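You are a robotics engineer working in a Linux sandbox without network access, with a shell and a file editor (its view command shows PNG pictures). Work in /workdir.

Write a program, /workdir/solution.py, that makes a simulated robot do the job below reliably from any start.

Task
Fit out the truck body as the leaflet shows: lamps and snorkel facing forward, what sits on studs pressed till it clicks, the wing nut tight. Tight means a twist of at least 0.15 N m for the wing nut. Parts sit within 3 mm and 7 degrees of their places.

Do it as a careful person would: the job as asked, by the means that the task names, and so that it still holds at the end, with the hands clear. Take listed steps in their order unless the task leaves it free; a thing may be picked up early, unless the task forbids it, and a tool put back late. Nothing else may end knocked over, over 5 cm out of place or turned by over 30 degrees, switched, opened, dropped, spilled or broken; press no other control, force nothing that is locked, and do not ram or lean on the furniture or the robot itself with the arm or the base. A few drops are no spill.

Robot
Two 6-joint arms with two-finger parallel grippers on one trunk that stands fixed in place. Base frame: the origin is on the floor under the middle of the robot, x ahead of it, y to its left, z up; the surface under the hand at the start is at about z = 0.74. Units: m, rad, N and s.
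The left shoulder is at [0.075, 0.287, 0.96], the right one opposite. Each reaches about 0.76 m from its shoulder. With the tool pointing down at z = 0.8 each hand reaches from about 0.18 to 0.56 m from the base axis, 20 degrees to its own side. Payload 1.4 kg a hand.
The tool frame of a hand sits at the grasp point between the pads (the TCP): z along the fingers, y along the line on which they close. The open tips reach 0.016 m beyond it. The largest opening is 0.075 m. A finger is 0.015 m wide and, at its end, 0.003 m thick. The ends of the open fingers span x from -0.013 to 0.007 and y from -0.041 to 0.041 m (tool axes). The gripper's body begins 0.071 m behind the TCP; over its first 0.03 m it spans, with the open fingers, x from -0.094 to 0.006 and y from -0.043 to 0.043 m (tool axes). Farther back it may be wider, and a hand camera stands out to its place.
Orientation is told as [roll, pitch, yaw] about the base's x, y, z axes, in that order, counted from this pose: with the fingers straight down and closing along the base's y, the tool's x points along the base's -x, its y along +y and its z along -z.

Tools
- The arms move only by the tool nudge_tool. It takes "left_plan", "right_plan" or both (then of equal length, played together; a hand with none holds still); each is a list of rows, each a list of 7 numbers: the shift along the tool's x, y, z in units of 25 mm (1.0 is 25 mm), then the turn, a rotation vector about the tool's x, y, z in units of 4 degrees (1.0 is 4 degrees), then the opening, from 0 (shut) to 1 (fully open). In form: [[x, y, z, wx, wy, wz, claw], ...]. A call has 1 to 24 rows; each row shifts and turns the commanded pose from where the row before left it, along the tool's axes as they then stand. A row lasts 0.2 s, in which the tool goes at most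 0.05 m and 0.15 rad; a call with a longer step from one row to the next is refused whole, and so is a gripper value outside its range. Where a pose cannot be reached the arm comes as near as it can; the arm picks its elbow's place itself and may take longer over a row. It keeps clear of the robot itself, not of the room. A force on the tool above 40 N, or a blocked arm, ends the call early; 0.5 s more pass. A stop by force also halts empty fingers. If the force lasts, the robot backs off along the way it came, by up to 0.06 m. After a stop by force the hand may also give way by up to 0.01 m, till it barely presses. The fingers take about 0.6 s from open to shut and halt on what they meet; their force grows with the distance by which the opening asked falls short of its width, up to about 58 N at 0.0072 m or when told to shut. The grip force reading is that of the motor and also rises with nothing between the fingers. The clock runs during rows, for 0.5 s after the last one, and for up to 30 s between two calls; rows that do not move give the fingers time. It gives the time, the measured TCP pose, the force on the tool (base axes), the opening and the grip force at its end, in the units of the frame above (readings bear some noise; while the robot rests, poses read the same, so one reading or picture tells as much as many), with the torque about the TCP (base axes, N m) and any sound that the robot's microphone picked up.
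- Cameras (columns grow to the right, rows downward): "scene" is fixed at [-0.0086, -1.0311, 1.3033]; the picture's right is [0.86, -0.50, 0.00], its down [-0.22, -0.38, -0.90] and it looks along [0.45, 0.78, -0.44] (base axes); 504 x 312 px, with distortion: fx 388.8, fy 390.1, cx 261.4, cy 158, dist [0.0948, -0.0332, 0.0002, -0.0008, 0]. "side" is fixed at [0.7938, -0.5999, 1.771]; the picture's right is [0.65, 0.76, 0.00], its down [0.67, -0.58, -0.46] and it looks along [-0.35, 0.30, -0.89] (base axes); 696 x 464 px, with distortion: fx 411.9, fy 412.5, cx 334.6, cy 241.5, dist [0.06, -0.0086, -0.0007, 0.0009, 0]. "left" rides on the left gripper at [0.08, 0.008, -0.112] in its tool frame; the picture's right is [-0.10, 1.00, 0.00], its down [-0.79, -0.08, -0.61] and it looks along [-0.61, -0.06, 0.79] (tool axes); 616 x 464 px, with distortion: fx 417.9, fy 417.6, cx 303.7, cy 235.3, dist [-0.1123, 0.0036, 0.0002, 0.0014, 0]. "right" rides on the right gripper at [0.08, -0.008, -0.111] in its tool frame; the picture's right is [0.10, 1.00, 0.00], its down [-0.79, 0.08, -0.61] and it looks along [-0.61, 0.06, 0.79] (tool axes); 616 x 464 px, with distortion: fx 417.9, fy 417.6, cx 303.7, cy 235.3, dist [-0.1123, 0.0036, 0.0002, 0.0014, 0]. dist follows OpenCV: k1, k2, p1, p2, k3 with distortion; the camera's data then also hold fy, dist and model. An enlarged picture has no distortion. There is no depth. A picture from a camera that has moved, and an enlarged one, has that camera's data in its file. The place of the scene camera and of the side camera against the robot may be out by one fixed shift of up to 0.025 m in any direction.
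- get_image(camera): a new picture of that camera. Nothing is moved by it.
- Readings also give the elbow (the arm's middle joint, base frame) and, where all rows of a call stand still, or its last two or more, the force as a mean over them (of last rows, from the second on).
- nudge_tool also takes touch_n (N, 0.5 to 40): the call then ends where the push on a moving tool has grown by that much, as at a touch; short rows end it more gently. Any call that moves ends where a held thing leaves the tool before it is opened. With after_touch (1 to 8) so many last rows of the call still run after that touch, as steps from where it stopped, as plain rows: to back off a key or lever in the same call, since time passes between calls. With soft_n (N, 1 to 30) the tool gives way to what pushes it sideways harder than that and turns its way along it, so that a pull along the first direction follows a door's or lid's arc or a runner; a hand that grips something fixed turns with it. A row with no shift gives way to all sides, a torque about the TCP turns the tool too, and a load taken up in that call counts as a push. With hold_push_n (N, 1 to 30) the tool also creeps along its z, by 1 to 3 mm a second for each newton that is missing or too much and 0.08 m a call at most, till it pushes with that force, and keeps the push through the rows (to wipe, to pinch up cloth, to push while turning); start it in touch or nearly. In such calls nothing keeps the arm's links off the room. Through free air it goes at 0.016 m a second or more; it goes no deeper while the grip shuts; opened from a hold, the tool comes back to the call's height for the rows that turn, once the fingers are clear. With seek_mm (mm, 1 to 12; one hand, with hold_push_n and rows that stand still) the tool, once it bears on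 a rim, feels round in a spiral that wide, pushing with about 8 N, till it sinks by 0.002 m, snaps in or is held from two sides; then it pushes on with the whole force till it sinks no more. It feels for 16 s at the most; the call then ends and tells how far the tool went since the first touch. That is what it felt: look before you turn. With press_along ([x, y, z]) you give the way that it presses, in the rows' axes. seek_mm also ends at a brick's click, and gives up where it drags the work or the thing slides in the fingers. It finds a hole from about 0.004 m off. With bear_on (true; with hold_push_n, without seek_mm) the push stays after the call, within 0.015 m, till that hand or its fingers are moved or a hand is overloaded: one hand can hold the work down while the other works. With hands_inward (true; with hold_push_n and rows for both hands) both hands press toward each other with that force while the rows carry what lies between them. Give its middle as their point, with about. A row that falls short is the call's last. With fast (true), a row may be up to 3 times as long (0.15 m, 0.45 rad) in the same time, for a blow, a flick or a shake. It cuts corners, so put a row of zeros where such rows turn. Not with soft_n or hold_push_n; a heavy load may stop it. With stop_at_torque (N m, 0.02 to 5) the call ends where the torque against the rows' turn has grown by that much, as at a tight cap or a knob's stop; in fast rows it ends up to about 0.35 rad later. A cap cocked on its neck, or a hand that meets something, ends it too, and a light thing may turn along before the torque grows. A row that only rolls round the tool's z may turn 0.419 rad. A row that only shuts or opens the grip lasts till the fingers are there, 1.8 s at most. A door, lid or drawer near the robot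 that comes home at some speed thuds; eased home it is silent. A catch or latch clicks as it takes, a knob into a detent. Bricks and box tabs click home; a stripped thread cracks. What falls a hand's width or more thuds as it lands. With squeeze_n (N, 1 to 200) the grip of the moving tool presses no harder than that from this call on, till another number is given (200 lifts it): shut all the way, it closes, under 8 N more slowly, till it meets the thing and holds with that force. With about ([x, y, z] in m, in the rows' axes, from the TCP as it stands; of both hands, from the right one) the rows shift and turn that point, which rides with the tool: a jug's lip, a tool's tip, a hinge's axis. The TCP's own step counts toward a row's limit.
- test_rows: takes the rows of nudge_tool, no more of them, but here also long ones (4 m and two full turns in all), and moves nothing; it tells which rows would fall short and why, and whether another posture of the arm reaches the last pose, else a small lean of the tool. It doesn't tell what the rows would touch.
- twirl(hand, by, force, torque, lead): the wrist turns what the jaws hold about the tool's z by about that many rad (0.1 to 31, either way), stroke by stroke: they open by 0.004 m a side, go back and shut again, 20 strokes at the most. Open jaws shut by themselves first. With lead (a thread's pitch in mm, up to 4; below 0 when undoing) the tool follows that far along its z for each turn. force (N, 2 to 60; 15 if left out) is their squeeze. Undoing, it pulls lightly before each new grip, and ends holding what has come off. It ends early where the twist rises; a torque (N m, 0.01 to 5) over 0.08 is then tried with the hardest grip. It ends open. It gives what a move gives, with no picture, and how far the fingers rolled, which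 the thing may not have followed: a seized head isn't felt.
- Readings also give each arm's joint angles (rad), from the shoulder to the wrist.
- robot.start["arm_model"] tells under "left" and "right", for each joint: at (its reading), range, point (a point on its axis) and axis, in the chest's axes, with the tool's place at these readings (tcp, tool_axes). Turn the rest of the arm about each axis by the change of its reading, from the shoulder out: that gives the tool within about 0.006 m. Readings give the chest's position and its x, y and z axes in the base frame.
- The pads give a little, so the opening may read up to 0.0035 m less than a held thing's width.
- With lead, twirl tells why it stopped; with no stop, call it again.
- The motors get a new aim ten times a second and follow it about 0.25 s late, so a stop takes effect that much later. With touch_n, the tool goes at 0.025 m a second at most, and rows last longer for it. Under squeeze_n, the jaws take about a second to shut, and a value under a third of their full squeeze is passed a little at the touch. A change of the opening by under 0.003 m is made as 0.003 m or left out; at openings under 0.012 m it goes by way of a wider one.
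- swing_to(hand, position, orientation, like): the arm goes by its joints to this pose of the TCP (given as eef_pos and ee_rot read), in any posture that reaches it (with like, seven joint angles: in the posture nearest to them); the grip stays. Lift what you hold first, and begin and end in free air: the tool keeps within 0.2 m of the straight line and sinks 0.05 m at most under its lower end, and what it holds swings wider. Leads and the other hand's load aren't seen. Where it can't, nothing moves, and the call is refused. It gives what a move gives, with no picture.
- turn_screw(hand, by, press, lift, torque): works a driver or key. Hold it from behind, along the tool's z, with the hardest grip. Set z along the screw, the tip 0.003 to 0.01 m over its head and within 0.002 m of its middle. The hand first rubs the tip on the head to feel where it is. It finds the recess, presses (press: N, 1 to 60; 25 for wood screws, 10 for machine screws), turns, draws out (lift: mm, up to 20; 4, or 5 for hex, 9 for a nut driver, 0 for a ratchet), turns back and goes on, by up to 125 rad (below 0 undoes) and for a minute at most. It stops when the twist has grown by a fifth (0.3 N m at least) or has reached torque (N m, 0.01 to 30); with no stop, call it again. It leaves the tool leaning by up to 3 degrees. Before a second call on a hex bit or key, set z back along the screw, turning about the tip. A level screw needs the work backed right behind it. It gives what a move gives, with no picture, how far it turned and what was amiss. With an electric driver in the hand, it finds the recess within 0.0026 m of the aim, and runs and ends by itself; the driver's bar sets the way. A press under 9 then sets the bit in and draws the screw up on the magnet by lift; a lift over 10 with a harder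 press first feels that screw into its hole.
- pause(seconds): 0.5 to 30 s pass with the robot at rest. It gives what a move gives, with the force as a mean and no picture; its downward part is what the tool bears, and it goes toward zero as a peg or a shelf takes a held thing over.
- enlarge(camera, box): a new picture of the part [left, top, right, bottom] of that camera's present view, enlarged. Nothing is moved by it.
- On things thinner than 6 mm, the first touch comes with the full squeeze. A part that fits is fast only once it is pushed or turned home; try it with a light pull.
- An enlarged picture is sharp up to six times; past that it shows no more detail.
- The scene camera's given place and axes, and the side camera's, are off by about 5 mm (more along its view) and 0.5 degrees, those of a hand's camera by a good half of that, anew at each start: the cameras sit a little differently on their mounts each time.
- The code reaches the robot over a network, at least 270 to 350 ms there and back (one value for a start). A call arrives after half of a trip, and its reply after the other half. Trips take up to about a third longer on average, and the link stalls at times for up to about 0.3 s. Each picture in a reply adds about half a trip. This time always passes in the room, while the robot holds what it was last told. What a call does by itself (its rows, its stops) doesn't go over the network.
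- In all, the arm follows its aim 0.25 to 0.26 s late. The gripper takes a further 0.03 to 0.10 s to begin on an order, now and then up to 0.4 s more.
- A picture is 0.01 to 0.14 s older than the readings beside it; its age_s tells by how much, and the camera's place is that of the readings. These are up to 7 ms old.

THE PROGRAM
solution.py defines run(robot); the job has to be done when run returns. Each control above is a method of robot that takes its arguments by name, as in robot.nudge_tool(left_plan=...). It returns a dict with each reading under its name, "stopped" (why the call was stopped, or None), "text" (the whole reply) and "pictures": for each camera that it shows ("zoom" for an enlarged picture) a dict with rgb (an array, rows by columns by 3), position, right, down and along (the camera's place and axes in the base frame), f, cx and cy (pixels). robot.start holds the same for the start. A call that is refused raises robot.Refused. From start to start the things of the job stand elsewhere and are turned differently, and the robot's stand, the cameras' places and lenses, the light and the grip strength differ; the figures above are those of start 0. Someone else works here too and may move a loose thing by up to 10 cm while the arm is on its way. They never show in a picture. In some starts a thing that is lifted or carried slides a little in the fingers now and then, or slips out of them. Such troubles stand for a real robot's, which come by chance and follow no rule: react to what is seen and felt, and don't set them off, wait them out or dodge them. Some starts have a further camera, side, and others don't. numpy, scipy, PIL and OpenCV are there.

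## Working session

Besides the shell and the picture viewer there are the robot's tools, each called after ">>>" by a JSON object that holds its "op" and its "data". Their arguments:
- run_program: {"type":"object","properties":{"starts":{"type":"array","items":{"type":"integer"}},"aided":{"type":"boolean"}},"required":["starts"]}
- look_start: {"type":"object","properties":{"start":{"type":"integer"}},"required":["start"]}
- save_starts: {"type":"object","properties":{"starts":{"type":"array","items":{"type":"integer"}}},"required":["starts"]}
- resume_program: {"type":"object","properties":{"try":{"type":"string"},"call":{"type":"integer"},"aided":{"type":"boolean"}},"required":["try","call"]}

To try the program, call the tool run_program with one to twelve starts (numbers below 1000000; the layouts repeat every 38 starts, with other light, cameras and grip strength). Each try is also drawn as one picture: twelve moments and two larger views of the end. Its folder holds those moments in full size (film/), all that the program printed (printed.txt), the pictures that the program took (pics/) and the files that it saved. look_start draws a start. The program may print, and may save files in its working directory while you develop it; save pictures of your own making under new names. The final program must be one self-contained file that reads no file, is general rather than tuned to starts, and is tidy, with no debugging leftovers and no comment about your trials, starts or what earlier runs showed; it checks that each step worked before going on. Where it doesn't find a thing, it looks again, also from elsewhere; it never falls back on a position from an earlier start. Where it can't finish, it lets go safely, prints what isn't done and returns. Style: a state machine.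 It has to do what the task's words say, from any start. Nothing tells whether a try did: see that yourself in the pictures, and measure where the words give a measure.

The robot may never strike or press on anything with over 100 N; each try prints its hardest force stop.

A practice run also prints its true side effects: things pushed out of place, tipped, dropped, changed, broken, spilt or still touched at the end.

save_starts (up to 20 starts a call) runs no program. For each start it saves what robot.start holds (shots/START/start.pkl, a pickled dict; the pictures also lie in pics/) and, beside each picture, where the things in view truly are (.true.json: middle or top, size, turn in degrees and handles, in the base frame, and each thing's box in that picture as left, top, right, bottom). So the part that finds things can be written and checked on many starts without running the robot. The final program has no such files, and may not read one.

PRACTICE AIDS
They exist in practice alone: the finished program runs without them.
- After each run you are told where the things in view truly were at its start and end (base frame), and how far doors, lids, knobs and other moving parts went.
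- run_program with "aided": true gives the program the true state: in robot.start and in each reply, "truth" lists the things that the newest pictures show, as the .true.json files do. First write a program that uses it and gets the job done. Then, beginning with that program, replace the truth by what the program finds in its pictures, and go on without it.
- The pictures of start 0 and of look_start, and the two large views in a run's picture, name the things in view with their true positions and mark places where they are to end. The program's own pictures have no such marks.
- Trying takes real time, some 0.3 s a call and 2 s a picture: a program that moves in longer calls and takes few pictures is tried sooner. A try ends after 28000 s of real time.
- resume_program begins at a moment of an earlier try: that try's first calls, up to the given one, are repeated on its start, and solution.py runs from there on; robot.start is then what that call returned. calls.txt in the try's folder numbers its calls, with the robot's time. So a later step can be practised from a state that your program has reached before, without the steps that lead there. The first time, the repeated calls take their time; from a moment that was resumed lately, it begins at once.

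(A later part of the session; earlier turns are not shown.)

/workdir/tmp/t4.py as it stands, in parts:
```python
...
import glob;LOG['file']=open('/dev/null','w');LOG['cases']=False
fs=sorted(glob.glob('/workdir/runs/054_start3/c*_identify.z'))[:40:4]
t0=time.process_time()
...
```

```bash
cd /workdir; sed -n 1,660p runs/054_start3/log.txt | grep -E "scan|bull bar',\)" | sed 's/identify//; s/(.bull bar.,)//; s/bull bar q/q/' | cut -c1-118 | awk '/scan/{print; next} {printf "%s,%s q%s | ", $3,$4,$7}' | cut -c1-260
```

```text
[0.25,-0.03 q0.44 | [0.49,0.28 q0.46 | [0.57,0.13 q0.44 | [0.48,-0.45 q0.26 | [0.25,-0.07 q0.36 |    0.0 scan right [0.36 -0.43 1.86 1.32 1.68 -1.59] 43.57 188.28 ['rack', 'winch', 'bull bar', 'nut']
[0.25,-0.15 q0.33 | [0.18,-0.31 q0.26 | [0.18,-0.03 q0.37 |  152.6 scan right [0.69 0.20 1.26 1.30 1.64 -1.46] 28.66 151.24 ['rack', 'winch', 'bull bar', 'nut']
[0.23,0.16 q0.40 | [0.58,0.49 q0.33 | [0.27,-0.11 q0.27 | [0.64,0.19 q0.28 | [0.19,-0.02 q0.20 |  204.5 scan right [-0.71 -0.52 2.13 1.40 1.60 -0.30] 30.78 126.88 ['rack', 'winch', 'bull bar', 'nut']
[0.45,-0.43 q0.34 | [0.14,-0.52 q0.32 |  255.9 scan left [0.41 -0.39 1.84 1.35 1.55 1.12] 17.21 100.72 ['bull bar', 'nut']
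[0.25,0.24 q0.42 | [0.83,0.47 q0.37 | [0.50,0.56 q0.31 | [0.32,0.18 q0.50 | [0.38,0.22 q0.42 |  294.8 scan right [-0.94 -0.52 1.94 1.40 1.70 -1.23] 14.19 86.10 ['bull bar']
[0.57,-0.78 q0.11 | [0.46,-0.46 q0.28 |  329.3 scan right [-0.67 0.40 1.31 1.35 1.61 -0.98] 8.93 74.03 ['bull bar']
[0.60,-0.71 q0.13 | [0.25,-0.41 q0.39 | [0.68,-0.51 q0.44 |  347.6 scan left [-0.46 -0.24 1.59 1.43 1.53 1.30] 9.13 66.44 ['bull bar']
[0.22,0.13 q0.32 | [0.73,0.08 q0.41 | [0.41,-0.33 q0.37 |  375.8 scan left [0.31 -0.63 1.87 1.31 1.40 1.57] 7.12 58.68 ['bull bar']
[0.26,0.35 q0.41 | [0.53,0.55 q0.32 | [0.57,0.18 q0.38 |  399.8 scan left [0.54 -0.06 1.89 1.31 1.58 0.15] 4.18 52.63 ['bull bar']
[0.23,0.43 q0.38 | [0.39,0.54 q0.43 | [0.48,0.26 q0.37 |  425.7 scan right [-0.62 0.47 1.19 0.99 1.65 -1.84] 4.31 49.08 ['bull bar']
[0.84,-0.58 q0.28 | [0.33,-0.53 q0.46 | [0.69,-0.51 q0.52 |  445.5 scan right [-0.10 -0.40 1.71 1.42 1.71 -1.59] 3.55 45.41 ['bull bar']
[0.25,-0.36 q0.32 | [0.70,-0.31 q0.49 |  466.0 scan right [0.43 0.51 1.04 0.98 1.65 -1.82] 3.46 42.39 ['bull bar']
[0.80,0.51 q0.17 | [0.63,0.21 q0.35 |  482.7 scan left [-0.51 -0.30 1.89 1.25 1.56 0.59] 2.40 39.46 ['bull bar']
[0.24,0.04 q0.43 | [0.62,0.16 q0.41 | [0.19,0.14 q0.37 | [0.36,-0.22 q0.38 |  504.6 scan right [-0.95 0.04 1.73 1.21 1.61 -0.56] 2.91 37.41 ['bull bar']
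[0.55,-0.42 q0.19 | [0.42,-0.51 q0.33 |  542.1 scan right [0.82 0.53 0.80 1.39 1.62 -1.27] 1.88 34.94 ['bull bar']
[0.64,0.68 q0.39 | [0.22,0.03 q0.24 | [0.24,0.26 q0.41 | [0.63,0.21 q0.32 |  562.1 scan right [0.16 0.56 1.14 1.27 1.60 -1.53] 1.38 33.34 ['bull bar']
[0.24,-0.14 q0.41 | [0.70,-0.19 q0.40 |  587.4 scan left [0.05 0.34 1.26 1.10 1.58 0.14] 1.15 32.17 ['bull bar']
[0.68,0.14 q0.42 |  603.2 scan left [-1.00 0.15 1.53 1.26 1.59 0.56] 1.14 31.19 ['bull bar']
[0.24,-0.36 q0.36 | [0.18,-0.02 q0.42 | [0.25,-0.03 q0.49 |  619.8 scan right [-0.53 0.82 0.70 1.22 1.62 -0.66] 0.89 30.22 ['bull bar']
[0.68,-0.61 q0.47 | [0.69,-0.44 q0.35 | [0.58,-0.84 q0.13 |  642.7 scan left [0.90 -0.15 1.72 1.23 1.53 1.44] 0.77 29.46 ['bull bar']
[0.31,0.44 q0.36 | [0.74,0.73 q0.42 | [0.34,0.68 q0.43 | [0.35,0.38 q0.33 | [0.30,0.18 q0.34 |  669.6 scan left [-0.65 0.38 1.42 0.87 1.58 0.29] 0.74 28.81 ['bull bar']
[0.39,-0.54 q0.41 | [0.34,-0.50 q0.79 | [0.36,-0.35 q0.42 |  703.3 scan right [-1.12 -0.14 1.77 1.20 1.59 0.18] 0.63 28.18 ['bull bar']
 731.4 scan right [-0.32 0.34 1.08 1.21 1.66 -1.88] 0.63 27.65 ['bull bar']
[0.70,-0.25 q0.41 | [0.69,-0.52 q0.47 | [0.27,-0.27 q0.33 |  741.3 scan right [-0.60 -0.01 1.36 1.44 1.66 -1.70] 0.35 27.11 ['bull bar']
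[0.28,-0.48 q0.68 | [0.78,-0.53 q0.22 | 
```

```bash
cd /workdir; for s in 3 4 8 15 22 30; do awk '/PUT/{n=$3} /landed -?[0-9]/{printf "%s %s, ", substr(n,1,4), $3}' runs/054_start$s/log.txt; echo; done; L=runs/054_start3/log.txt; f(){ sed -n "$1p" $L | grep -vE "see .* (0\.[6-9][0-9]) |grid " | cut -c1-165; echo ...; }; f 1845,1870; f 2790,2816; f 2860,2913
```

```text
boar 8.58, boar 2.66, pall -1.88, case -1.22, wate 0.08, lamp -0.45, lamp -1.43, lamp 3.51, lamp -1.11, snor -1.42, snor -0.28, nut -0.94, nut -0.58, nut -0.78, pall -0.94, 
boar -1.48, boar 0.22, pall -2.14, case -0.78, exti -2.53, lamp -1.65, lamp 0.22, rack -2.36, lamp 0.39, lamp -0.95, 
case -1.29, lamp -1.02, rack -3.91, lamp -0.60, snor -0.18, snor 1.17, winc -0.13, winc -1.27, bull -0.88, fuel -0.07, nut -1.05, 
tyre 2.96, exti 0.65, rack -1.68, lamp -2.52, lamp -0.46, lamp -0.75, lamp -1.19, lamp -2.22, snor -0.12, snor 1.08, snor -1.43, winc -0.85, winc -0.15, winc -1.63, bull -0.63, bull -2.57, bull -0.79, bull -0.38, bull 1.91, wate -0.24, fuel 0.10, cool -1.50, cool -0.90, cool -2.12, cool -2.28, cool -1.62, pall -1.10, 
case 12.87, winc 0.13, rack -3.66, bull -1.52, 
boar -1.03, boar -1.61, pall -0.91, snor -0.02, case -1.86, exti 0.98, nut -1.28, lamp -0.06, lamp -0.17, lamp -1.56, case -3.05, snor 1.19, winc -0.68, winc -1.02, winc -1.01, bull -2.69, bull -2.21, cool -1.05, pall -0.55, 
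2252.9    -> v347_2252_right.jpg
2252.9   seated? 0.83 1.45 1.58
2252.9 ENTERED board 0
2259.8    -> v348_2259_right.jpg
2259.8 LEFT board True False [-0.05 -0.02 1.42 0.14 -0.13 -0.41] TRUE [5.7, 1.2, 0.3] c [0.439, -0.106, 0.906] yaw -90.0 tilt 0 z [0.902, 0.91]
2259.8 POKE board right lean 9.85
2270.4    -> v349_2270_right.jpg
2275.2    -> v350_2275_right.jpg
...
3266.6    -> v495_3266_left.jpg
3270.3   settled 0 0.76
3272.5   landed -0.94 [0.93 7.10 1.79 -0.14 -0.02 1.19]
3277.9    -> v496_3277_left.jpg
3277.9 == keep 1317 16  wall 3170 cpu 968 span [-0.15 -0.89 0.46 0.40]
3277.9 PLAN nut direct inf best 15.22 further 10.00 take 0.38 final 0.23 361
3277.9 TAKE nut left [4.76 -1.55 13] [0.31 0.95 0] lean 1.50 q [0.43 0.31 2.49 0.27 1.59 -1.06]
3289.0    -> v497_3289_left.jpg
3289.0    -> v498_3289_left.jpg
3293.0    -> v499_3293_left.jpg
3293.0   settled 0 0.99
3296.6    -> v500_3296_left.jpg
3299.0     trim 2.25 [0 0 0 0 12 -2] [6 0 -1 0 11 -0]
3300.7     trim 1.55 [-5 0 0 0 2 8] [0 0 -0 0 4 16]
3302.3     trim 1.22 [-5 0 0 0 -1 -6] [0 0 -0 -0 -3 -3]
3304.1     trim 1.66 [-5 0 0 0 3 0] [1 0 -1 2 3 2]
3305.8     trim 1.49 [-8 0 0 0 -3 -3] [-1 -0 -1 -0 -2 -1]
3305.8   settled 5 1.84
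3307.8   shut 12.20 of 31.00 58.70 [-3.52 -4.84 -5.02 1.27 0.82 0.55]
3307.8 TROUBLE fetch the fingers missed the nut
...
3349.4 BERTH [0.39 -0.13] [0.39 -0.13] []
3349.4 PLAN nut direct inf best 26.16 further 19.30 take 1.39 final 0.23 361
3349.4 TAKE nut left [4.76 1.55 13] [-0.31 0.95 0] lean 6.07 q [0.02 0.37 2.42 0.36 1.50 0.63]
3372.5    -> v509_3372_left.jpg
3372.5    -> v510_3372_left.jpg
3376.4    -> v511_3376_left.jpg
3378.8     trim 4.80 [13 0 0 18 18 9] [15 -1 -0 16 20 10]
3378.8   settled 1 0.99
3381.5    -> v512_3381_left.jpg
3383.8     trim 0.85 [0 0 0 0 -2 8] [-3 1 1 -2 -0 10]
3383.8   settled 1 0.83
3385.0   !! nudge_tool stopped in row 1 (left hand): the force on the tool passed its limit at 40 N (the readings are from after the stop); the commanded pose is now
3385.0   shut 29.30 of 31.00 0.00 [-2.61 2.37 -4.46 -0.95 -0.06 0.99]
3387.2    -> v513_3387_left.jpg
3387.2    -> v514_3387_left.jpg
3387.2   in hand [0.55 -3.67 3.00 3.48 0.89 -4.97] [2.03 0.82 1.00 1.29 1.57 1.74]
3387.2 PUT nut [0.35 0.23 0.75] lean 7.31
3397.7    -> v515_3397_left.jpg
3397.7    -> v516_3397_left.jpg
3397.7    -> v517_3397_left.jpg
3403.1   settled 0 0.92
3405.3   landed -0.58 [1.05 -1.70 3.31 0.01 0.33 -1.25]
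3410.5    -> v518_3410_left.jpg
3410.5 == keep 1375 16  wall 3261 cpu 1003 span [-0.15 -0.89 0.46 0.40]
3410.5 PLAN nut direct inf best 15.03 further 10.01 take 0.18 final 0.22 361
3410.5 TAKE nut left [4.76 1.55 13] [-0.31 0.95 0] lean 0.25 q [-0.42 0.44 2.26 0.39 1.60 1.47]
3426.8    see left truck  0.58 202.28 3.36 [-0.01 1.35 0.43 0.13 -0.02 0.24]
3426.8    -> v519_3426_left.jpg
3426.8    -> v520_3426_left.jpg
3431.1    -> v521_3431_left.jpg
3433.5     trim 1.70 [5 0 0 0 -1 4] [3 0 -0 1 -1 4]
3433.5   settled 1 1.28
3436.2    -> v522_3436_left.jpg
3438.6     trim 1.97 [7 0 0 8 8 10] [9 -0 -1 8 11 10]
3438.6   settled 1 0.40
3440.7   shut 12.20 of 31.00 59.00 [0.57 5.32 -5.24 -0.76 -0.51 -0.33]
3440.7 TROUBLE fetch the fingers missed the nut
...
```

```bash
cd /workdir; wc -l src/*; ls runs | tail -12; nproc; df -h /workdir | tail -1
```

```text
   192 src/a_geometry.py
   213 src/b_shapes.py
   392 src/c_vision.py
   193 src/d_arm.py
   207 src/e_parts.py
   363 src/f_world.py
   258 src/g_motion.py
   281 src/h_survey.py
   329 src/i_plan.py
   360 src/j_hands.py
   210 src/k_job.py
  2998 total
048_start0
049_start0
050_start0
051_start0
052_start0
053_start0
054_start15
054_start22
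054_start3
054_start30
054_start4
054_start8
2
/dev/vda        252G  7.4G   74G  10% /
```

```bash
cd /workdir; cat src/e_parts.py src/f_world.py
```

```text
# ---------------------------------------------------------------- the parts: how each can be held, and where it belongs

@dataclasses.dataclass(eq=False)
class Pinch:
    """Where the fingers can close on a thing (mm, in its own axes)."""
    point: tuple
    axis: np.ndarray
    width: float
    depths: tuple   # how far the fingertips may reach past the point
    cost: float = 0.0
    arc: float = 180  # by how many degrees the hand may be turned about the axis


@dataclasses.dataclass(eq=False)
class Grasp:
    pinch: Pinch
    tool: np.ndarray
    cost: float = 0.0
    rough: bool = False  # the pads do not lie flat on the thing, which may turn between them

    @property
    def width(self):
        return self.pinch.width * MM


class Grasps(list):
    """Grasps with their poses, the spaces they need and their costs as arrays."""

    def __init__(self, grasps):
        super().__init__(grasps)
        self.tools = np.array([grasp.tool for grasp in self]).reshape(-1, 4, 4)
        self.costs, self.widths = np.array([grasp.cost for grasp in self]), np.array([grasp.width for grasp in self])

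    def sweeps(self):
        return sweeps(self.tools, self.widths + 6 * MM)

    def where(self, good):
        return Grasps(itertools.compress(self, good))


def spins(count):
    return poses(turns(2, np.arange(count) * 2 * np.pi / count), np.zeros(3))


UPRIGHT = np.eye(3)


@dataclasses.dataclass(eq=False)
class Kind:
    """What is known of a kind of thing beforehand. Lengths are in mm, in the thing's own axes."""
    pieces: object
    pinches: tuple = ()
    folds: int = 1            # it is the same again after this part of a turn about its z
    pegs: tuple = ((0, 0),)   # where studs, or the walls of a holder, first meet it
    entry: float = 6          # how high over its seat they do so
    crown: tuple = None       # where a fingertip can press it home, if it clicks
    push: float = 0           # and with how many newtons
    rests: tuple = (UPRIGHT,)  # how it usually lies on the table
    wobble: float = 0.3       # and by how many degrees it may lean from that
    topples: float = 0        # from how many degrees about its y it falls back upright when let go
    rolls: tuple = ()         # how it lies once it has rolled, if it does not stay on its side
    ends: tuple = ()          # more points at which it can be got hold of

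    def solid(self):
        return Solid(self.pieces())

    def feet(self, place):
        """Where its pegs are at a pose."""
        return carry(place, MM * np.array([(x, y, 0) for x, y in self.pegs]))

    def twins(self):
        return spins(self.folds)

    def lies(self):
        """Every way in which it can come to rest, also after a fall."""
        found, corners = [*self.rests, *self.rolls], self.solid.corners - self.solid.balls[:, :3].mean(0)
        ups = -ConvexHull(corners).equations[:, :3]
        tipped = turns(2, np.arange(8) * np.pi / 4) @ rot_x(10 * DEG) @ Z
        for up in ups[(ups @ corners.T).min(1).argsort()[::-1]]:
            lie = rot_of(unit(np.cross(up, Z) + 1e-9 * X) * np.arccos(np.clip(up[2], -1, 1)))
            steady = (tipped @ lie @ corners.T).min(1).max() < (corners @ up).min() + 0.1 * MM
            if steady and (self.twins[:, :3, :3] @ up @ np.array(found)[:, 2].T).max() < np.cos(25 * DEG):
                found.append(lie)
        return found

    @property
    def leavings(self):
        """The ways in which it may be put down."""
        tilts = [rot_y(share * self.topples * DEG) for share in (-1, -0.5, 0.5, 1) if self.topples]
        return [*self.rests, *tilts]

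    def grasps(self):
        """Every way to hold the thing that keeps the hand off the rest of it."""
        found = []
        for pinch in self.pinches:
            start = unit(np.cross(pinch.axis, X if abs(pinch.axis[0]) < 0.01 else Z if abs(pinch.axis[2]) < 0.01 else Y))
            for angle, side, depth in itertools.product(np.arange(-pinch.arc, pinch.arc, 7.5) * DEG, SIDES, pinch.depths):
                along, across = rot_of(pinch.axis * angle) @ start, side * pinch.axis
                tool = pose(np.c_[np.cross(across, along), across, along], MM * (pinch.point + along * (depth - 16)))
                found.append(Grasp(pinch, tool, pinch.cost + 1 - depth / max(pinch.depths)))
        return self.fitting(found)

    def fitting(self, grasps):
        grasps, itself = Grasps(grasps), [(self.solid, np.eye(4))]
        grasps = grasps.where(clearance(sweeps(grasps.tools, grasps.widths + 5 * MM, 0), itself, -1, MM) > 0.3 * MM)
        faces = grasps.tools[:, None] @ poses(np.eye(3), np.outer(grasps.widths / 2 + MM, SIDES)[..., None] * Y)
        return grasps.where(clearance(placed(faces, FINGER_FACE), itself, -1, MM).min(1) > 0.2 * MM)

    def rough_grasps(self, place, feasible):
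        """Ways to get hold of the thing at a pose from any side, among the tool poses that pass a test."""
        ways = np.radians(list(itertools.product(range(0, 360, 15), (0, 12, -12, 24, -24), range(-56, 57, 8))))
        rotations = place[:3, :3].T @ turns(2, ways[:, 0]) @ turns(0, ways[:, 1]) @ turns(1, ways[:, 2]) @ DOWN
        points = np.unique(np.vstack([carry(twin, [pinch.point for pinch in self.pinches] + list(self.ends)) for twin in self.twins]).round(), axis=0)
        tools = np.array([poses(rotations, MM * (point + rotations[..., 2] * (depth - 16))) for point in points for depth in (6, 2)]).reshape(-1, 4, 4)
        tools = tools[feasible(place @ tools)]
        across = np.arange(-34, 35)
        pad = MM * np.float32([(x, y, z, 0) for y in across for x in (-5, 0, 5) for z in (6, 11, 15)])
        free = clearance(placed(tools, pad).reshape(-1, len(across), 9, 4), [(self.solid, np.eye(4))], -1, MM) > 0
        found = []
        for tool, low, high in zip(tools, np.where(free & (across <= 0), across, -99).max(1), np.where(free & (across >= 0), across, 99).min(1)):
            if 4 < high - low < 64:
                point = carry(tool, MM * np.array([0, (low + high) / 2, 12]))
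                pinch, slant = Pinch(point / MM, tool[:3, 1], high - low - 1, ()), abs(place[2, :3] @ tool[:3, 1])
                found.append(Grasp(pinch, tool @ shift(MM * Y * (low + high) / 2), 2 * slant + norm(point - self.solid.middle) / 0.05, True))
        return self.fitting(found)

    def pokes(self):
        """Ways to set the shut fingertips on its crown."""
        shut = Pinch(self.crown, Y, -6, ())
        leans = [rot_z(way) @ rot_y(tilt) @ rot_z(-way) for tilt in np.arange(0, 41, 10) * DEG for way in np.arange(8 if tilt else 1) * np.pi / 4]
        tools = (poses(np.array(leans), MM * np.array(self.crown))[:, None] @ spins(8) @ pose(DOWN, (0, 0, 0.016))).reshape(-1, 4, 4)
        return Grasps(Grasp(shut, shift(Z * ((self.crown[2] + 1.5) * MM - placed(tool, FINGER_BALLS)[:, 2].min())) @ tool) for tool in tools)


def can_kind(paint):
    pinches = Pinch((0, 0, 31), Y, 33.5, (8, 5)), Pinch((0, 0, 33), X, 15.4, (8, 5)), Pinch((0, 0, 20), Y, 33.5, (5, 2), 0.7)
    return Kind(lambda: can(paint), pinches, 2, ((0, 17), (0, -17)), 14)


def round_pinches(point, axis, about, angles, width, depths, cost=0.0):
    """Pinches on something round, whose axes are turned about it by some degrees."""
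    return [Pinch(point, rot_of(about * angle * DEG) @ axis, width, depths, cost + abs(angle) / 60) for angle in angles]


ROLL = 18 * DEG  # by which the nut rolls till a wing touches the table
KINDS = {
    'leaflet': Kind(leaflet), 'stand': Kind(stand), 'berth': Kind(lambda: [(slab(486, 194, 0, 150), 'tan', 'none')]),
    'truck': Kind(truck, [Pinch((x, side * 92.4, 80), Y, 5, (13, 10, 7), (-x - 100) / 50) for x in (-105, -125) for side in SIDES] +
                  [Pinch((-228.9, y, 80), X, 5, (13, 10), 4) for y in (-60, 0, 60)]),
    'pallet': Kind(pallet, [Pinch((side * 16, 0, 9), X, 7, (3.5, 2)) for side in SIDES], 2),
    'rack': Kind(rack, [pinch for x in (-25, 0, 22) for side in SIDES for pinch in
                        round_pinches((x, side * 76.8, 29.3), Y, X, (0, 25, -25, 45, -45), 5.6, (12, 7), abs(x) / 40)],
                 pegs=((31.6, 48), (31.6, -48), (-52.7, 58), (-52.7, -58)), crown=(-10, 0, 11.3), push=24),
    'lamp': Kind(lamp, round_pinches((2.5, 0, 18.6), Y, X, (0, 15, -15, 30, -30), 20, (7, 5, 3)) +
                 [Pinch((0, 0, 18.6), X, 14, (7, 4), 0.2), Pinch((2, 0, 14.3), Z, 28.6, (6, 3), 1)],
                 crown=(3, 0, 28.6), push=17, rests=(rot_y(-90 * DEG), UPRIGHT)),
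    'board': Kind(board, [Pinch((0, 0, 5), Y, 28, (4, 3))], 2, ((29, 0), (-29, 0)), crown=(0, 0, 7.6), push=24, ends=((25, 0, 5),)),
    'case': Kind(case, [Pinch((0, 0, 21), Y, 36, (10, 6)), Pinch((0, 0, 21), X, 57, (10, 6))], 2, ((16, 0), (-16, 0)), crown=(0, 0, 28), push=24),
    'snorkel': Kind(snorkel, [Pinch((0, 0, z), rot_z(a * DEG) @ X, 11.4, (7, 4, 2), cost) for z, cost in ((22, 0), (42, 0.2)) for a in (0, 45, 90, 135)] +
                    [Pinch((0, 0, 63), Y, 10.4, (10, 6), 0.2)], crown=(2, 0, 70.2), push=24, rests=(rot_x(93 * DEG), rot_x(-93 * DEG), UPRIGHT), wobble=1, ends=((0, 0, 6),)),
    'winch': Kind(winch, [Pinch((0, 0, 18), Y, 46, (9, 5, 3)), Pinch((0, 0, 17), X, 19.7, (7, 5), 0.3), Pinch((0, 0, 13), Z, 26, (7, 4), 0.7)],
                  2, ((0, 14), (0, -14)), crown=(0, 0, 26), push=24, rests=(rot_y(93 * DEG), UPRIGHT), wobble=1, topples=18),
    'bull bar': Kind(bull_bar, round_pinches((0, 0, 72.1), X, Y, (0, 20, -20), 8, (10, 6)) + [Pinch((0, 0, 40.5), Z, 5, (5, 3), 0.5)] +
                     [Pinch((0, side * 62, z), Y, 8, (6, 4, 2), 1) for side in SIDES for z in (19, 27, 48)],
                     2, ((0, 62), (0, -62)), crown=(0, 0, 76.1), push=24, rests=(rot_y(96 * DEG), UPRIGHT)),
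    'water can': can_kind('blue'), 'fuel can': can_kind('red'),
    'cooler': Kind(cooler, [Pinch((0, 0, 28), Y, 50.5, (10, 6)), Pinch((0, 0, 28), X, 35, (10, 6))], 2, ((0, 14), (0, -14)), crown=(0, 0, 36.3), push=24),
    'extinguisher': Kind(extinguisher, [Pinch((0, 0, 28), Y, 13.6, (8, 5, 2))], 12, entry=14),
    'tyre': Kind(tyre, [Pinch((0, 0, 28), Y, 16, (6, 4))], 12, entry=42),
    'nut': Kind(wing_nut, [Pinch((0, 0, 13), Y, 31.6, (6, 4, 3), 0.3), Pinch((0, 0, 6), X, 13.6, (3.5, 2))] +
                [Pinch(rot_z(side * ROLL) @ (5, 0, 13), rot_z(side * ROLL) @ Y, 31, (1, 0, -1), 1, 45) for side in SIDES],
                2, entry=9, rests=(rot_y(90 * DEG), UPRIGHT), wobble=5, topples=26, rolls=[rot_y(90 * DEG) @ rot_z(side * ROLL) for side in SIDES], ends=((0, 0, 6),)),
}

STAND = (KINDS['stand'].solid, np.eye(4))
Step = collections.namedtuple('Step', 'name base at')  # a kind, what it goes on, and where (mm)

JOB = [Step('rack', 'truck', (-7.9, 0, 148.1)),
       *[Step('lamp', 'rack', (59.4, y, 11.3)) for y in (57, 19, -19, -57)],
       *[Step('board', 'rack', (-10.5, y, 11.3)) for y in (47, -47)],
       Step('case', 'rack', (-10.4, 0, 11.3)), Step('snorkel', 'truck', (96.4, -79.9, 85.8)),
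       Step('winch', 'truck', (226.9, 0, 34.5)), Step('bull bar', 'truck', (226.9, 0, 34.5)),
       Step('water can', 'truck', (-186.3, -52, 62.3)), Step('fuel can', 'truck', (-208.3, -52, 62.3)),
       Step('cooler', 'truck', (-112.7, -50, 62.3)), Step('extinguisher', 'truck', (-157.4, -51.9, 62.3)),
       Step('tyre', 'truck', (-156.6, 38.1, 62.3)), Step('nut', 'truck', (-156.6, 38.1, 95.3))]


def seats_of(step):
    """The poses on its base at which a step's part is in its place."""
    return shift(np.multiply(step.at, MM)) @ (spins(12) if step.name == 'nut' else KINDS[step.name].twins)


def seats_on_truck(step):
    return (seats_of(JOB[0]) if step.base == 'rack' else np.eye(4)) @ seats_of(step)


def built(place, steps):
    """The solids and poses of a truck at a pose that has the parts of some steps on it."""
    return [(KINDS['truck'].solid, place)] + [(KINDS[step.name].solid, place @ seats_on_truck(step)[0]) for step in steps]


# ---------------------------------------------------------------- what is where: one Kalman filter over arms, cameras and things

PALM = Shape(palm())
FINGERS = [Shape([(corners * (1, side, 1), paint, edges) for corners, paint, edges in finger()]) for side in SIDES]


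def spread_of(position, angle):
    """A covariance from standard deviations in mm and degrees."""
    return np.diag(np.r_[np.broadcast_to(position, 3) * MM, np.broadcast_to(angle, 3) * DEG] ** 2)


def spread_about(place, point, position, angle):
    """The same for turns about a point and along the world's axes, told in the axes of a pose."""
    change = adjoint(inv(place) @ shift(point))
    return change @ spread_of(position, angle) @ change.T


def resting(solid, rotation, spot, height=TABLE_Z):
    """The pose in which a solid lies on a level top with its middle over a spot."""
    bottom = (rotation[..., 2, :] @ solid.corners.T).min(-1, keepdims=True)
    return poses(rotation, np.concatenate([spot[..., :2] - (rotation @ solid.middle)[..., :2], height - bottom], -1))


def settled(kind, place, height=TABLE_Z):
    """The nearest pose in which a thing can lie."""
    options = [(rest, place @ twin) for rest in kind.lies for twin in kind.twins]
    rest, turned = max(options, key=lambda option: option[0][2] @ option[1][2, :3])
    turn = turned[:3, :3] @ rest.T
    rotation = rot_z(np.arctan2(turn[1, 0] - turn[0, 1], turn[0, 0] + turn[1, 1])) @ rest @ turned[:3, :3].T @ place[:3, :3]
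    return resting(kind.solid, rotation, carry(place, kind.solid.middle), height)


def lying_spread(solid, place, position, yaw, tilt=0.3):
    return spread_about(place, carry(place, solid.middle), (position, position, 0.2), (tilt, tilt, yaw))


class Frame:
    """An uncertain pose that rides on a parent: an arm, another frame, or the world (None)."""

    def __init__(self, world, parent, local, spread):
        self.parent, self.local, self.slots = parent, local, world.claim(self, spread)

    def correct(self, step):
        self.local = self.local @ pose_of(step)

    @property
    def pose(self):
        return self.local if self.parent is None else self.parent.pose @ self.local

    def slopes(self, size):
        slopes = np.zeros((6, size)) if self.parent is None else adjoint(inv(self.local)) @ self.parent.slopes(size)
        slopes[:, self.slots] += np.eye(6)
        return slopes


class Thing(Frame):
    def __init__(self, world, name, local, spread):
        super().__init__(world, None, local, spread)
        self.name, self.kind, self.solid = name, KINDS[name], KINDS[name].solid
        self.home = local
        world.things.append(self)

    @property
    def middle(self):
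        return carry(self.pose, self.solid.middle)

    @property
    def foot(self):
        return self.kind.feet(self.pose).mean(0)

    def misfit(self, seat):
        """How far the worst of its pegs is beside and above its place at a pose, and by what angle it leans."""
< truncated lines 282-290 >
... name, picture, arm):
        self.name, self.gain, self.lens = name, None, {key: picture[key] for key in ('f', 'cx', 'cy')}
        self.size = np.array(np.shape(picture['rgb'])[1::-1])
        self.given = camera_pose(picture) if arm is None else inv(arm.read) @ camera_pose(picture)
        super().__init__(world, arm, self.given, spread_of(16, 0.6) if arm is None else spread_of(2.5, 0.3))

    def view(self, picture):
        view = View(picture, self.gain)
        view.camera, self.gain = self, view.gain
        view.offset = inv(self.given if self.parent is None else self.parent.read @ self.given) @ camera_pose(picture)
        return view

    def pixels(self, points):
        return points[..., :2] / np.maximum(points[..., 2:], 1e-3) * self.lens['f'] + (self.lens['cx'], self.lens['cy'])


class Arm:
    """An arm's readings, and how its tool truly lies off them: by joint offsets, play, a tilt, a shift and a wandering rest."""
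    DOUBTS = np.r_[0.012, 0.012, 0.02, 0.03, 0.03, 0.03, [0.0015] * 6, [0.004] * 3, [0.018] * 3, [0.0013] * 3, [0.004] * 3]

    def __init__(self, world, hand, reply):
        self.hand, self.errors, self.slots = hand, np.zeros(len(self.DOUBTS)), world.claim(self, np.diag(self.DOUBTS ** 2))
        self.q, self.play = read_posture(reply, hand), np.zeros(6)
        self.aim, self.learnt, self.opening, self.adrift = self.q, np.zeros((2, 6)), OPEN, True
        self.held, self.hold = None, 0.0
        self.note(reply)

    def note(self, reply):
        """Takes in the readings and tells how far the joints went."""
        self.read, self.width = read_pose(reply, self.hand), reply[self.hand + '_width']
        self.force = np.array(reply.get(self.hand + '_mean force', reply[self.hand + '_ft_force']))
        self.moment = np.array(reply[self.hand + '_moment'])
        before, self.q = self.q, read_posture(reply, self.hand)
        self.play = (self.play + (self.q - before) / 0.002).clip(-1, 1)
        return norm(self.q - before)

    @property
    def emptied(self):
        return self.width < 0.3 * self.hold

    def leads(self, q, ways):
        """How far each joint's aim must lead to move it one way (1, -1) against its friction, or to leave it at ease (0)."""
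        reach = UPPER_ARM * np.sin(q[1]) + FOREARM * np.sin(q[1] + q[2] - BEND)
        friction = np.array([0.006, max(0.074 * reach - 0.006, 0.006), 0.013, 0.017, 0.017, 0.012])
        return ways * friction + ((1 + ways) * self.learnt[0] + (1 - ways) * self.learnt[1]) / 2

    def aims(self, postures):
        """Aims that lead the joints through closely spaced postures, and the ways in which they last move."""
        at, ways, aims = self.q, np.zeros(6), []
        for q in postures:
            at, ways = q, np.where(np.abs(q - at) > 1e-5, np.sign(q - at), ways)
            aims.append(q + self.leads(q, ways))
        return aims, ways

    def learn(self, wanted, ways):
        self.learnt += 0.35 * np.array([ways > 0, ways < 0]) * (wanted - self.q).clip(-0.015, 0.015)
        self.learnt = 0.97 * self.learnt.clip(-0.04, 0.04)

    def correct(self, step):
        self.errors = self.errors + step

    def effects(self, q):
        """The tool's pose as read, and the shift and turn (world axes) that each error gives it."""
        points, axes, tool = chain(self.hand, q)
        joints = np.concatenate([np.cross(axes, tool[..., None, :3, 3] - points), axes], -1)
        plain = np.broadcast_to(np.eye(6), joints.shape)
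        return tool, np.concatenate([joints, joints * self.play[:, None], plain, plain], -2)

    def tool(self, q):
        tool, effects = self.effects(q)
        return displaced(tool, self.errors @ effects)

    def posture(self, tool):
        """The readings at which the tool truly has this pose, and their distance from the joints' limits."""
        q, margin = backward(self.hand, tool)
        for _ in range(3):
            q, margin = backward(self.hand, displaced(tool, -self.errors @ self.effects(q)[1]))
        return q, margin

    @property
    def pose(self):
        return self.tool(self.q)

    def slopes(self, size):
        slopes = np.zeros((6, size))
        slopes[:, self.slots] = adjoint(pose(self.pose[:3, :3].T)) @ self.effects(self.q)[1].T
        return slopes

    def balls(self):
        return np.vstack([placed(self.pose, hand_balls(self.width)), link_balls(self.hand, self.q)])


def displaced(tools, steps):
    spins = Rotation.from_rotvec(steps[..., 3:].reshape(-1, 3)).as_matrix().reshape(steps.shape[:-1] + (3, 3))
    return poses(spins @ tools[..., :3, :3], tools[..., :3, 3] + steps[..., :3])


class World:
    def __init__(self, start):
        self.spread, self.owners, self.things, self.lost = np.zeros((0, 0)), [], [], []
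        self.arms = {hand: Arm(self, hand, start) for hand in HANDS}
        self.cameras = {name: Camera(self, name, picture, self.arms.get(name)) for name, picture in start['pictures'].items()}
        self.grid, self.span, self.under_hands = None, np.zeros((2, 2)), [arm.read[:3, 3] for arm in self.arms.values()]

    def claim(self, owner, spread):
        first = len(self.spread)
        self.spread = block_diag(self.spread, spread)
        self.owners.append(owner)
        return slice(first, len(self.spread))

    def note(self, reply):
        for arm in self.arms.values():
            kept, rest = np.exp(-arm.note(reply) / 0.6), slice(arm.slots.stop - 6, arm.slots.stop)
            arm.errors[-6:] *= kept
            self.spread[rest] *= kept
            self.spread[:, rest] *= kept
            self.spread[rest, rest] += (1 - kept ** 2) * np.diag(arm.DOUBTS[-6:] ** 2)

    def doubt(self, frame, spread):
        self.spread[frame.slots, frame.slots] += spread

    def put(self, frame, parent, local, spread):
        """Forgets what was known of a frame and places it anew."""
        frame.parent, frame.local = parent, local
        self.spread[frame.slots], self.spread[:, frame.slots] = 0, 0
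        self.doubt(frame, spread)

    def relabel(self, thing, twin):
        """Turns a thing's axes to others in which it is the same."""
        change, thing.local = adjoint(inv(twin)), thing.local @ twin
        self.spread[thing.slots] = change @ self.spread[thing.slots]
        self.spread[:, thing.slots] = self.spread[:, thing.slots] @ change.T

    def lay(self, thing, height=TABLE_Z):
        """Takes a thing to have come to rest."""
        place = settled(thing.kind, thing.pose, height)
        self.put(thing, None, place, lying_spread(thing.solid, place, 2.5, 3, thing.kind.wobble))

    def lose(self, thing):
        """Leaves a thing, and what rides on it, out of account till it is found again."""
        self.hand_over(thing, None)
        self.lost += [one for one in self.things if one.rides_on(thing)]
        self.things = [one for one in self.things if one not in self.lost]

    def admit(self, name, place, spread):
        """A thing that has been found, for the first time or again."""
        known = [thing for thing in self.lost if thing.name == name and thing.parent is None]
        if not known:
            return Thing(self, name, place, spread)
        self.put(known[0], None, place, spread)
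        self.things += [one for one in self.lost if one.rides_on(known[0])]
        self.lost = [one for one in self.lost if one not in self.things]
        return known[0]

    def between(self, base, frame):
        """The pose of a frame in another, and its slopes with all that is uncertain."""
        size = len(self.spread)
        if base is None:
            return frame.pose, frame.slopes(size)
        place = inv(base.pose) @ frame.pose
        return place, frame.slopes(size) - adjoint(inv(place)) @ base.slopes(size)

    def spread_between(self, base, frame):
        slopes = self.between(base, frame)[1]
        return slopes @ self.spread @ slopes.T

    def hand_over(self, frame, parent):
        """Lets a frame ride on another parent from now on."""
        frame.local, slopes = self.between(parent, frame)
        frame.parent = parent
        self.spread[frame.slots] = slopes @ self.spread
        self.spread[:, frame.slots] = self.spread @ slopes.T

    def fuse(self, base, frame, measured, information, pull=np.zeros(6)):
        """Takes in a measurement of a frame's pose in another."""
        total = np.zeros(len(self.spread))
        for _ in range(3):
            place, slopes = self.between(base, frame)
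            shared = self.spread @ slopes.T
            gain = shared @ inv(np.eye(6) + information @ slopes @ shared)
            step = gain @ (information @ (slopes @ total - step_of(inv(measured) @ place)) + pull) - total
            total += step
            for owner in self.owners:
                owner.correct(step[owner.slots])
        self.spread -= gain @ information @ shared.T
        self.spread = (self.spread + self.spread.T) / 2

    def obstacles(self, *left_out):
        things = self.things + [thing for thing in self.lost if thing.name == 'truck' or thing.parent is not None]
        solids = [(thing.solid, thing.pose) for thing in things if not any(thing.rides_on(frame) for frame in left_out)]
        return solids + [STAND]

    def named(self, name):
        return [thing for thing in self.things if thing.name == name]

    # -------- pictures

    def scene(self, eye):
        """The things, then each hand's palm and two fingers, then the robot's stand, as a camera at this pose has them."""
        scene = [(thing.solid, thing.pose) for thing in self.things]
        for arm in self.arms.values():
            tool = arm.pose
            scene += [(PALM, tool)] + [(shape, tool @ shift(side * Y * arm.width / 2)) for shape, side in zip(FINGERS, SIDES)]
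        return [(shape, inv(eye) @ place) for shape, place in scene] + [(KINDS['stand'].solid, inv(eye))]

    def expose(self, view):
        """Evens out the camera's exposure by the paints that the view should show."""
        eye = view.camera.pose @ view.offset
        pixels = view.size * (np.indices((24, 24)).reshape(2, -1).T + 0.5) / 24
        rays = view.rays(pixels)
        _, which, _, paint, _ = cast(self.scene(eye), rays)
        spots = on_plane(inv(eye) @ shift(TABLE_Z * Z), rays)[:, :2]
        known = np.where(which < 0, (np.abs(spots - (0.5, -0.1)) < (0.25, 0.55)).all(1), which < len(self.things))
        weights = known / PAINT_SPREADS[paint, 0] ** 2 * np.where(PAINT_TONES[paint, 0] > 5, 1, 0.2)
        if known.sum() > 40:
            ratios = (np.exp(PAINT_TONES[paint, 0]) - 42) / (view.colours(pixels).sum(1) + 3)
            order = ratios.argsort()
            view.brighten(np.clip(ratios[order[np.searchsorted(weights[order].cumsum(), 0.4 * weights.sum())]], 0.5, 1.5))
            view.factor = ratios[order[np.searchsorted(weights[order].cumsum(), 0.4 * weights.sum())]]  # dev

    def accept(self, view, frame, match, floor, offset=np.eye(4)):
        """Fuses a match in a view, allowing for the faults of the model."""
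        soften, change = inv(np.eye(6) + match.information @ floor), adjoint(inv(offset))
        self.fuse(view.camera, frame, view.offset @ match.place @ inv(offset),
                  change.T @ soften @ match.information @ change, change.T @ soften @ match.pull)

    def see_grid(self, view):
        eye, floor = view.camera.pose @ view.offset, spread_of(0.2, 0.03)
        if self.grid is None:
            match = GridMatch(view, inv(eye) @ shift((0.45, 0, TABLE_Z)), spread_of((300, 300, 15), (4, 4, 30)), self.scene(eye))
            if match.quality < 0.5 or match.length < 100:
                return False
            found = eye @ match.place
            self.grid = Frame(self, None, pose(rot_z(vector_of(found[:3, :3])[2]), (*found[:2, 3], TABLE_Z)), spread_of((100, 100, 0), (0, 0, 20)))
        else:
            spread = self.spread_between(view.camera, self.grid) + spread_of(0.5, 0.1)
            match = GridMatch(view, inv(eye) @ self.grid.pose, spread, self.scene(eye))
            log('   grid', view.camera.name, match.quality, match.length, getattr(match, 'surprise', 0))  # dev
            if match.quality < 0.5 or match.length < 80 or match.surprise > 35:
                return False
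            if max(spread[0, 0], spread[1, 1]) > (0.2 * PITCH) ** 2:  # one line may be taken for the next
                floor = spread_of((500, 500, 0.2), 0.03)
            else:
                self.span = np.sort(np.vstack([self.span, 0.98 * match.span]), 0)[[0, -1]]
        self.accept(view, self.grid, match, floor)
        return True

    def see_fingers(self, view):
        """Sets a hand's camera right against the fingers that it shows."""
        arm = view.camera.parent
        for k, side in enumerate(SIDES):
            scene, offset = self.scene(view.camera.pose @ view.offset), shift(side * Y * arm.width / 2)
            index, change = len(self.things) + 3 * HANDS.index(arm.hand) + 1 + k, adjoint(inv(offset))
            spread = change @ self.spread_between(view.camera, arm) @ change.T + spread_of(0.3, 0.2)
            match = Match(view, scene, index, spread, search(view, scene, index, spread)[0])
            log('   finger', arm.hand, match.quality, match.length, match.surprise)  # dev
            if match.quality > 0.4 and match.surprise < 30:
                self.accept(view, arm, match, spread_of(0.4, 0.3), offset)

    def see(self, view, thing, least=0.45):
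        """Looks for a thing where it should be: True if it is there, False if not, None if it is out of sight."""
        scene, index = self.scene(view.camera.pose @ view.offset), self.things.index(thing)
        outline = Outline(view, scene, index, 150)
        if len(outline) < 12:
            return None
        middle = outline.points.mean(0)
        flaw = 0.25 * MM / norm(outline.points.std(0))  # by this share the part of it that is in view may differ from its model
        sight = np.r_[middle - inv(scene[index][1])[:3, 3], 0, 0, 0]
        floor = spread_about(np.eye(4), middle, 0.15, np.hypot(0.05, flaw / DEG)) + flaw ** 2 * np.outer(sight, sight)
        spread = self.spread_between(view.camera, thing) + floor
        slopes = outline.slopes(view, scene[index][1])[1]
        wide = np.einsum('ni,ij,nj->n', slopes, spread, slopes).mean() > 2.5 ** 2
        guesses = [None] + ([search(view, scene, index, spread)[0]] if wide else [])
        match = max((Match(view, scene, index, spread, guess) for guess in guesses), key=lambda match: match.quality - 0.005 * match.surprise)
        log('   see', view.camera.name, thing.name, 'wide' * int(wide), match.quality, match.length / MM, match.surprise, step_of(inv(scene[index][1]) @ match.place) * UNITS)  # dev
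        if match.length < min(1.2 * thing.solid.radius, 0.1):
            return None
        if match.quality < least or match.surprise > 30:
            return False
        self.accept(view, thing, match, floor)
        return True
```

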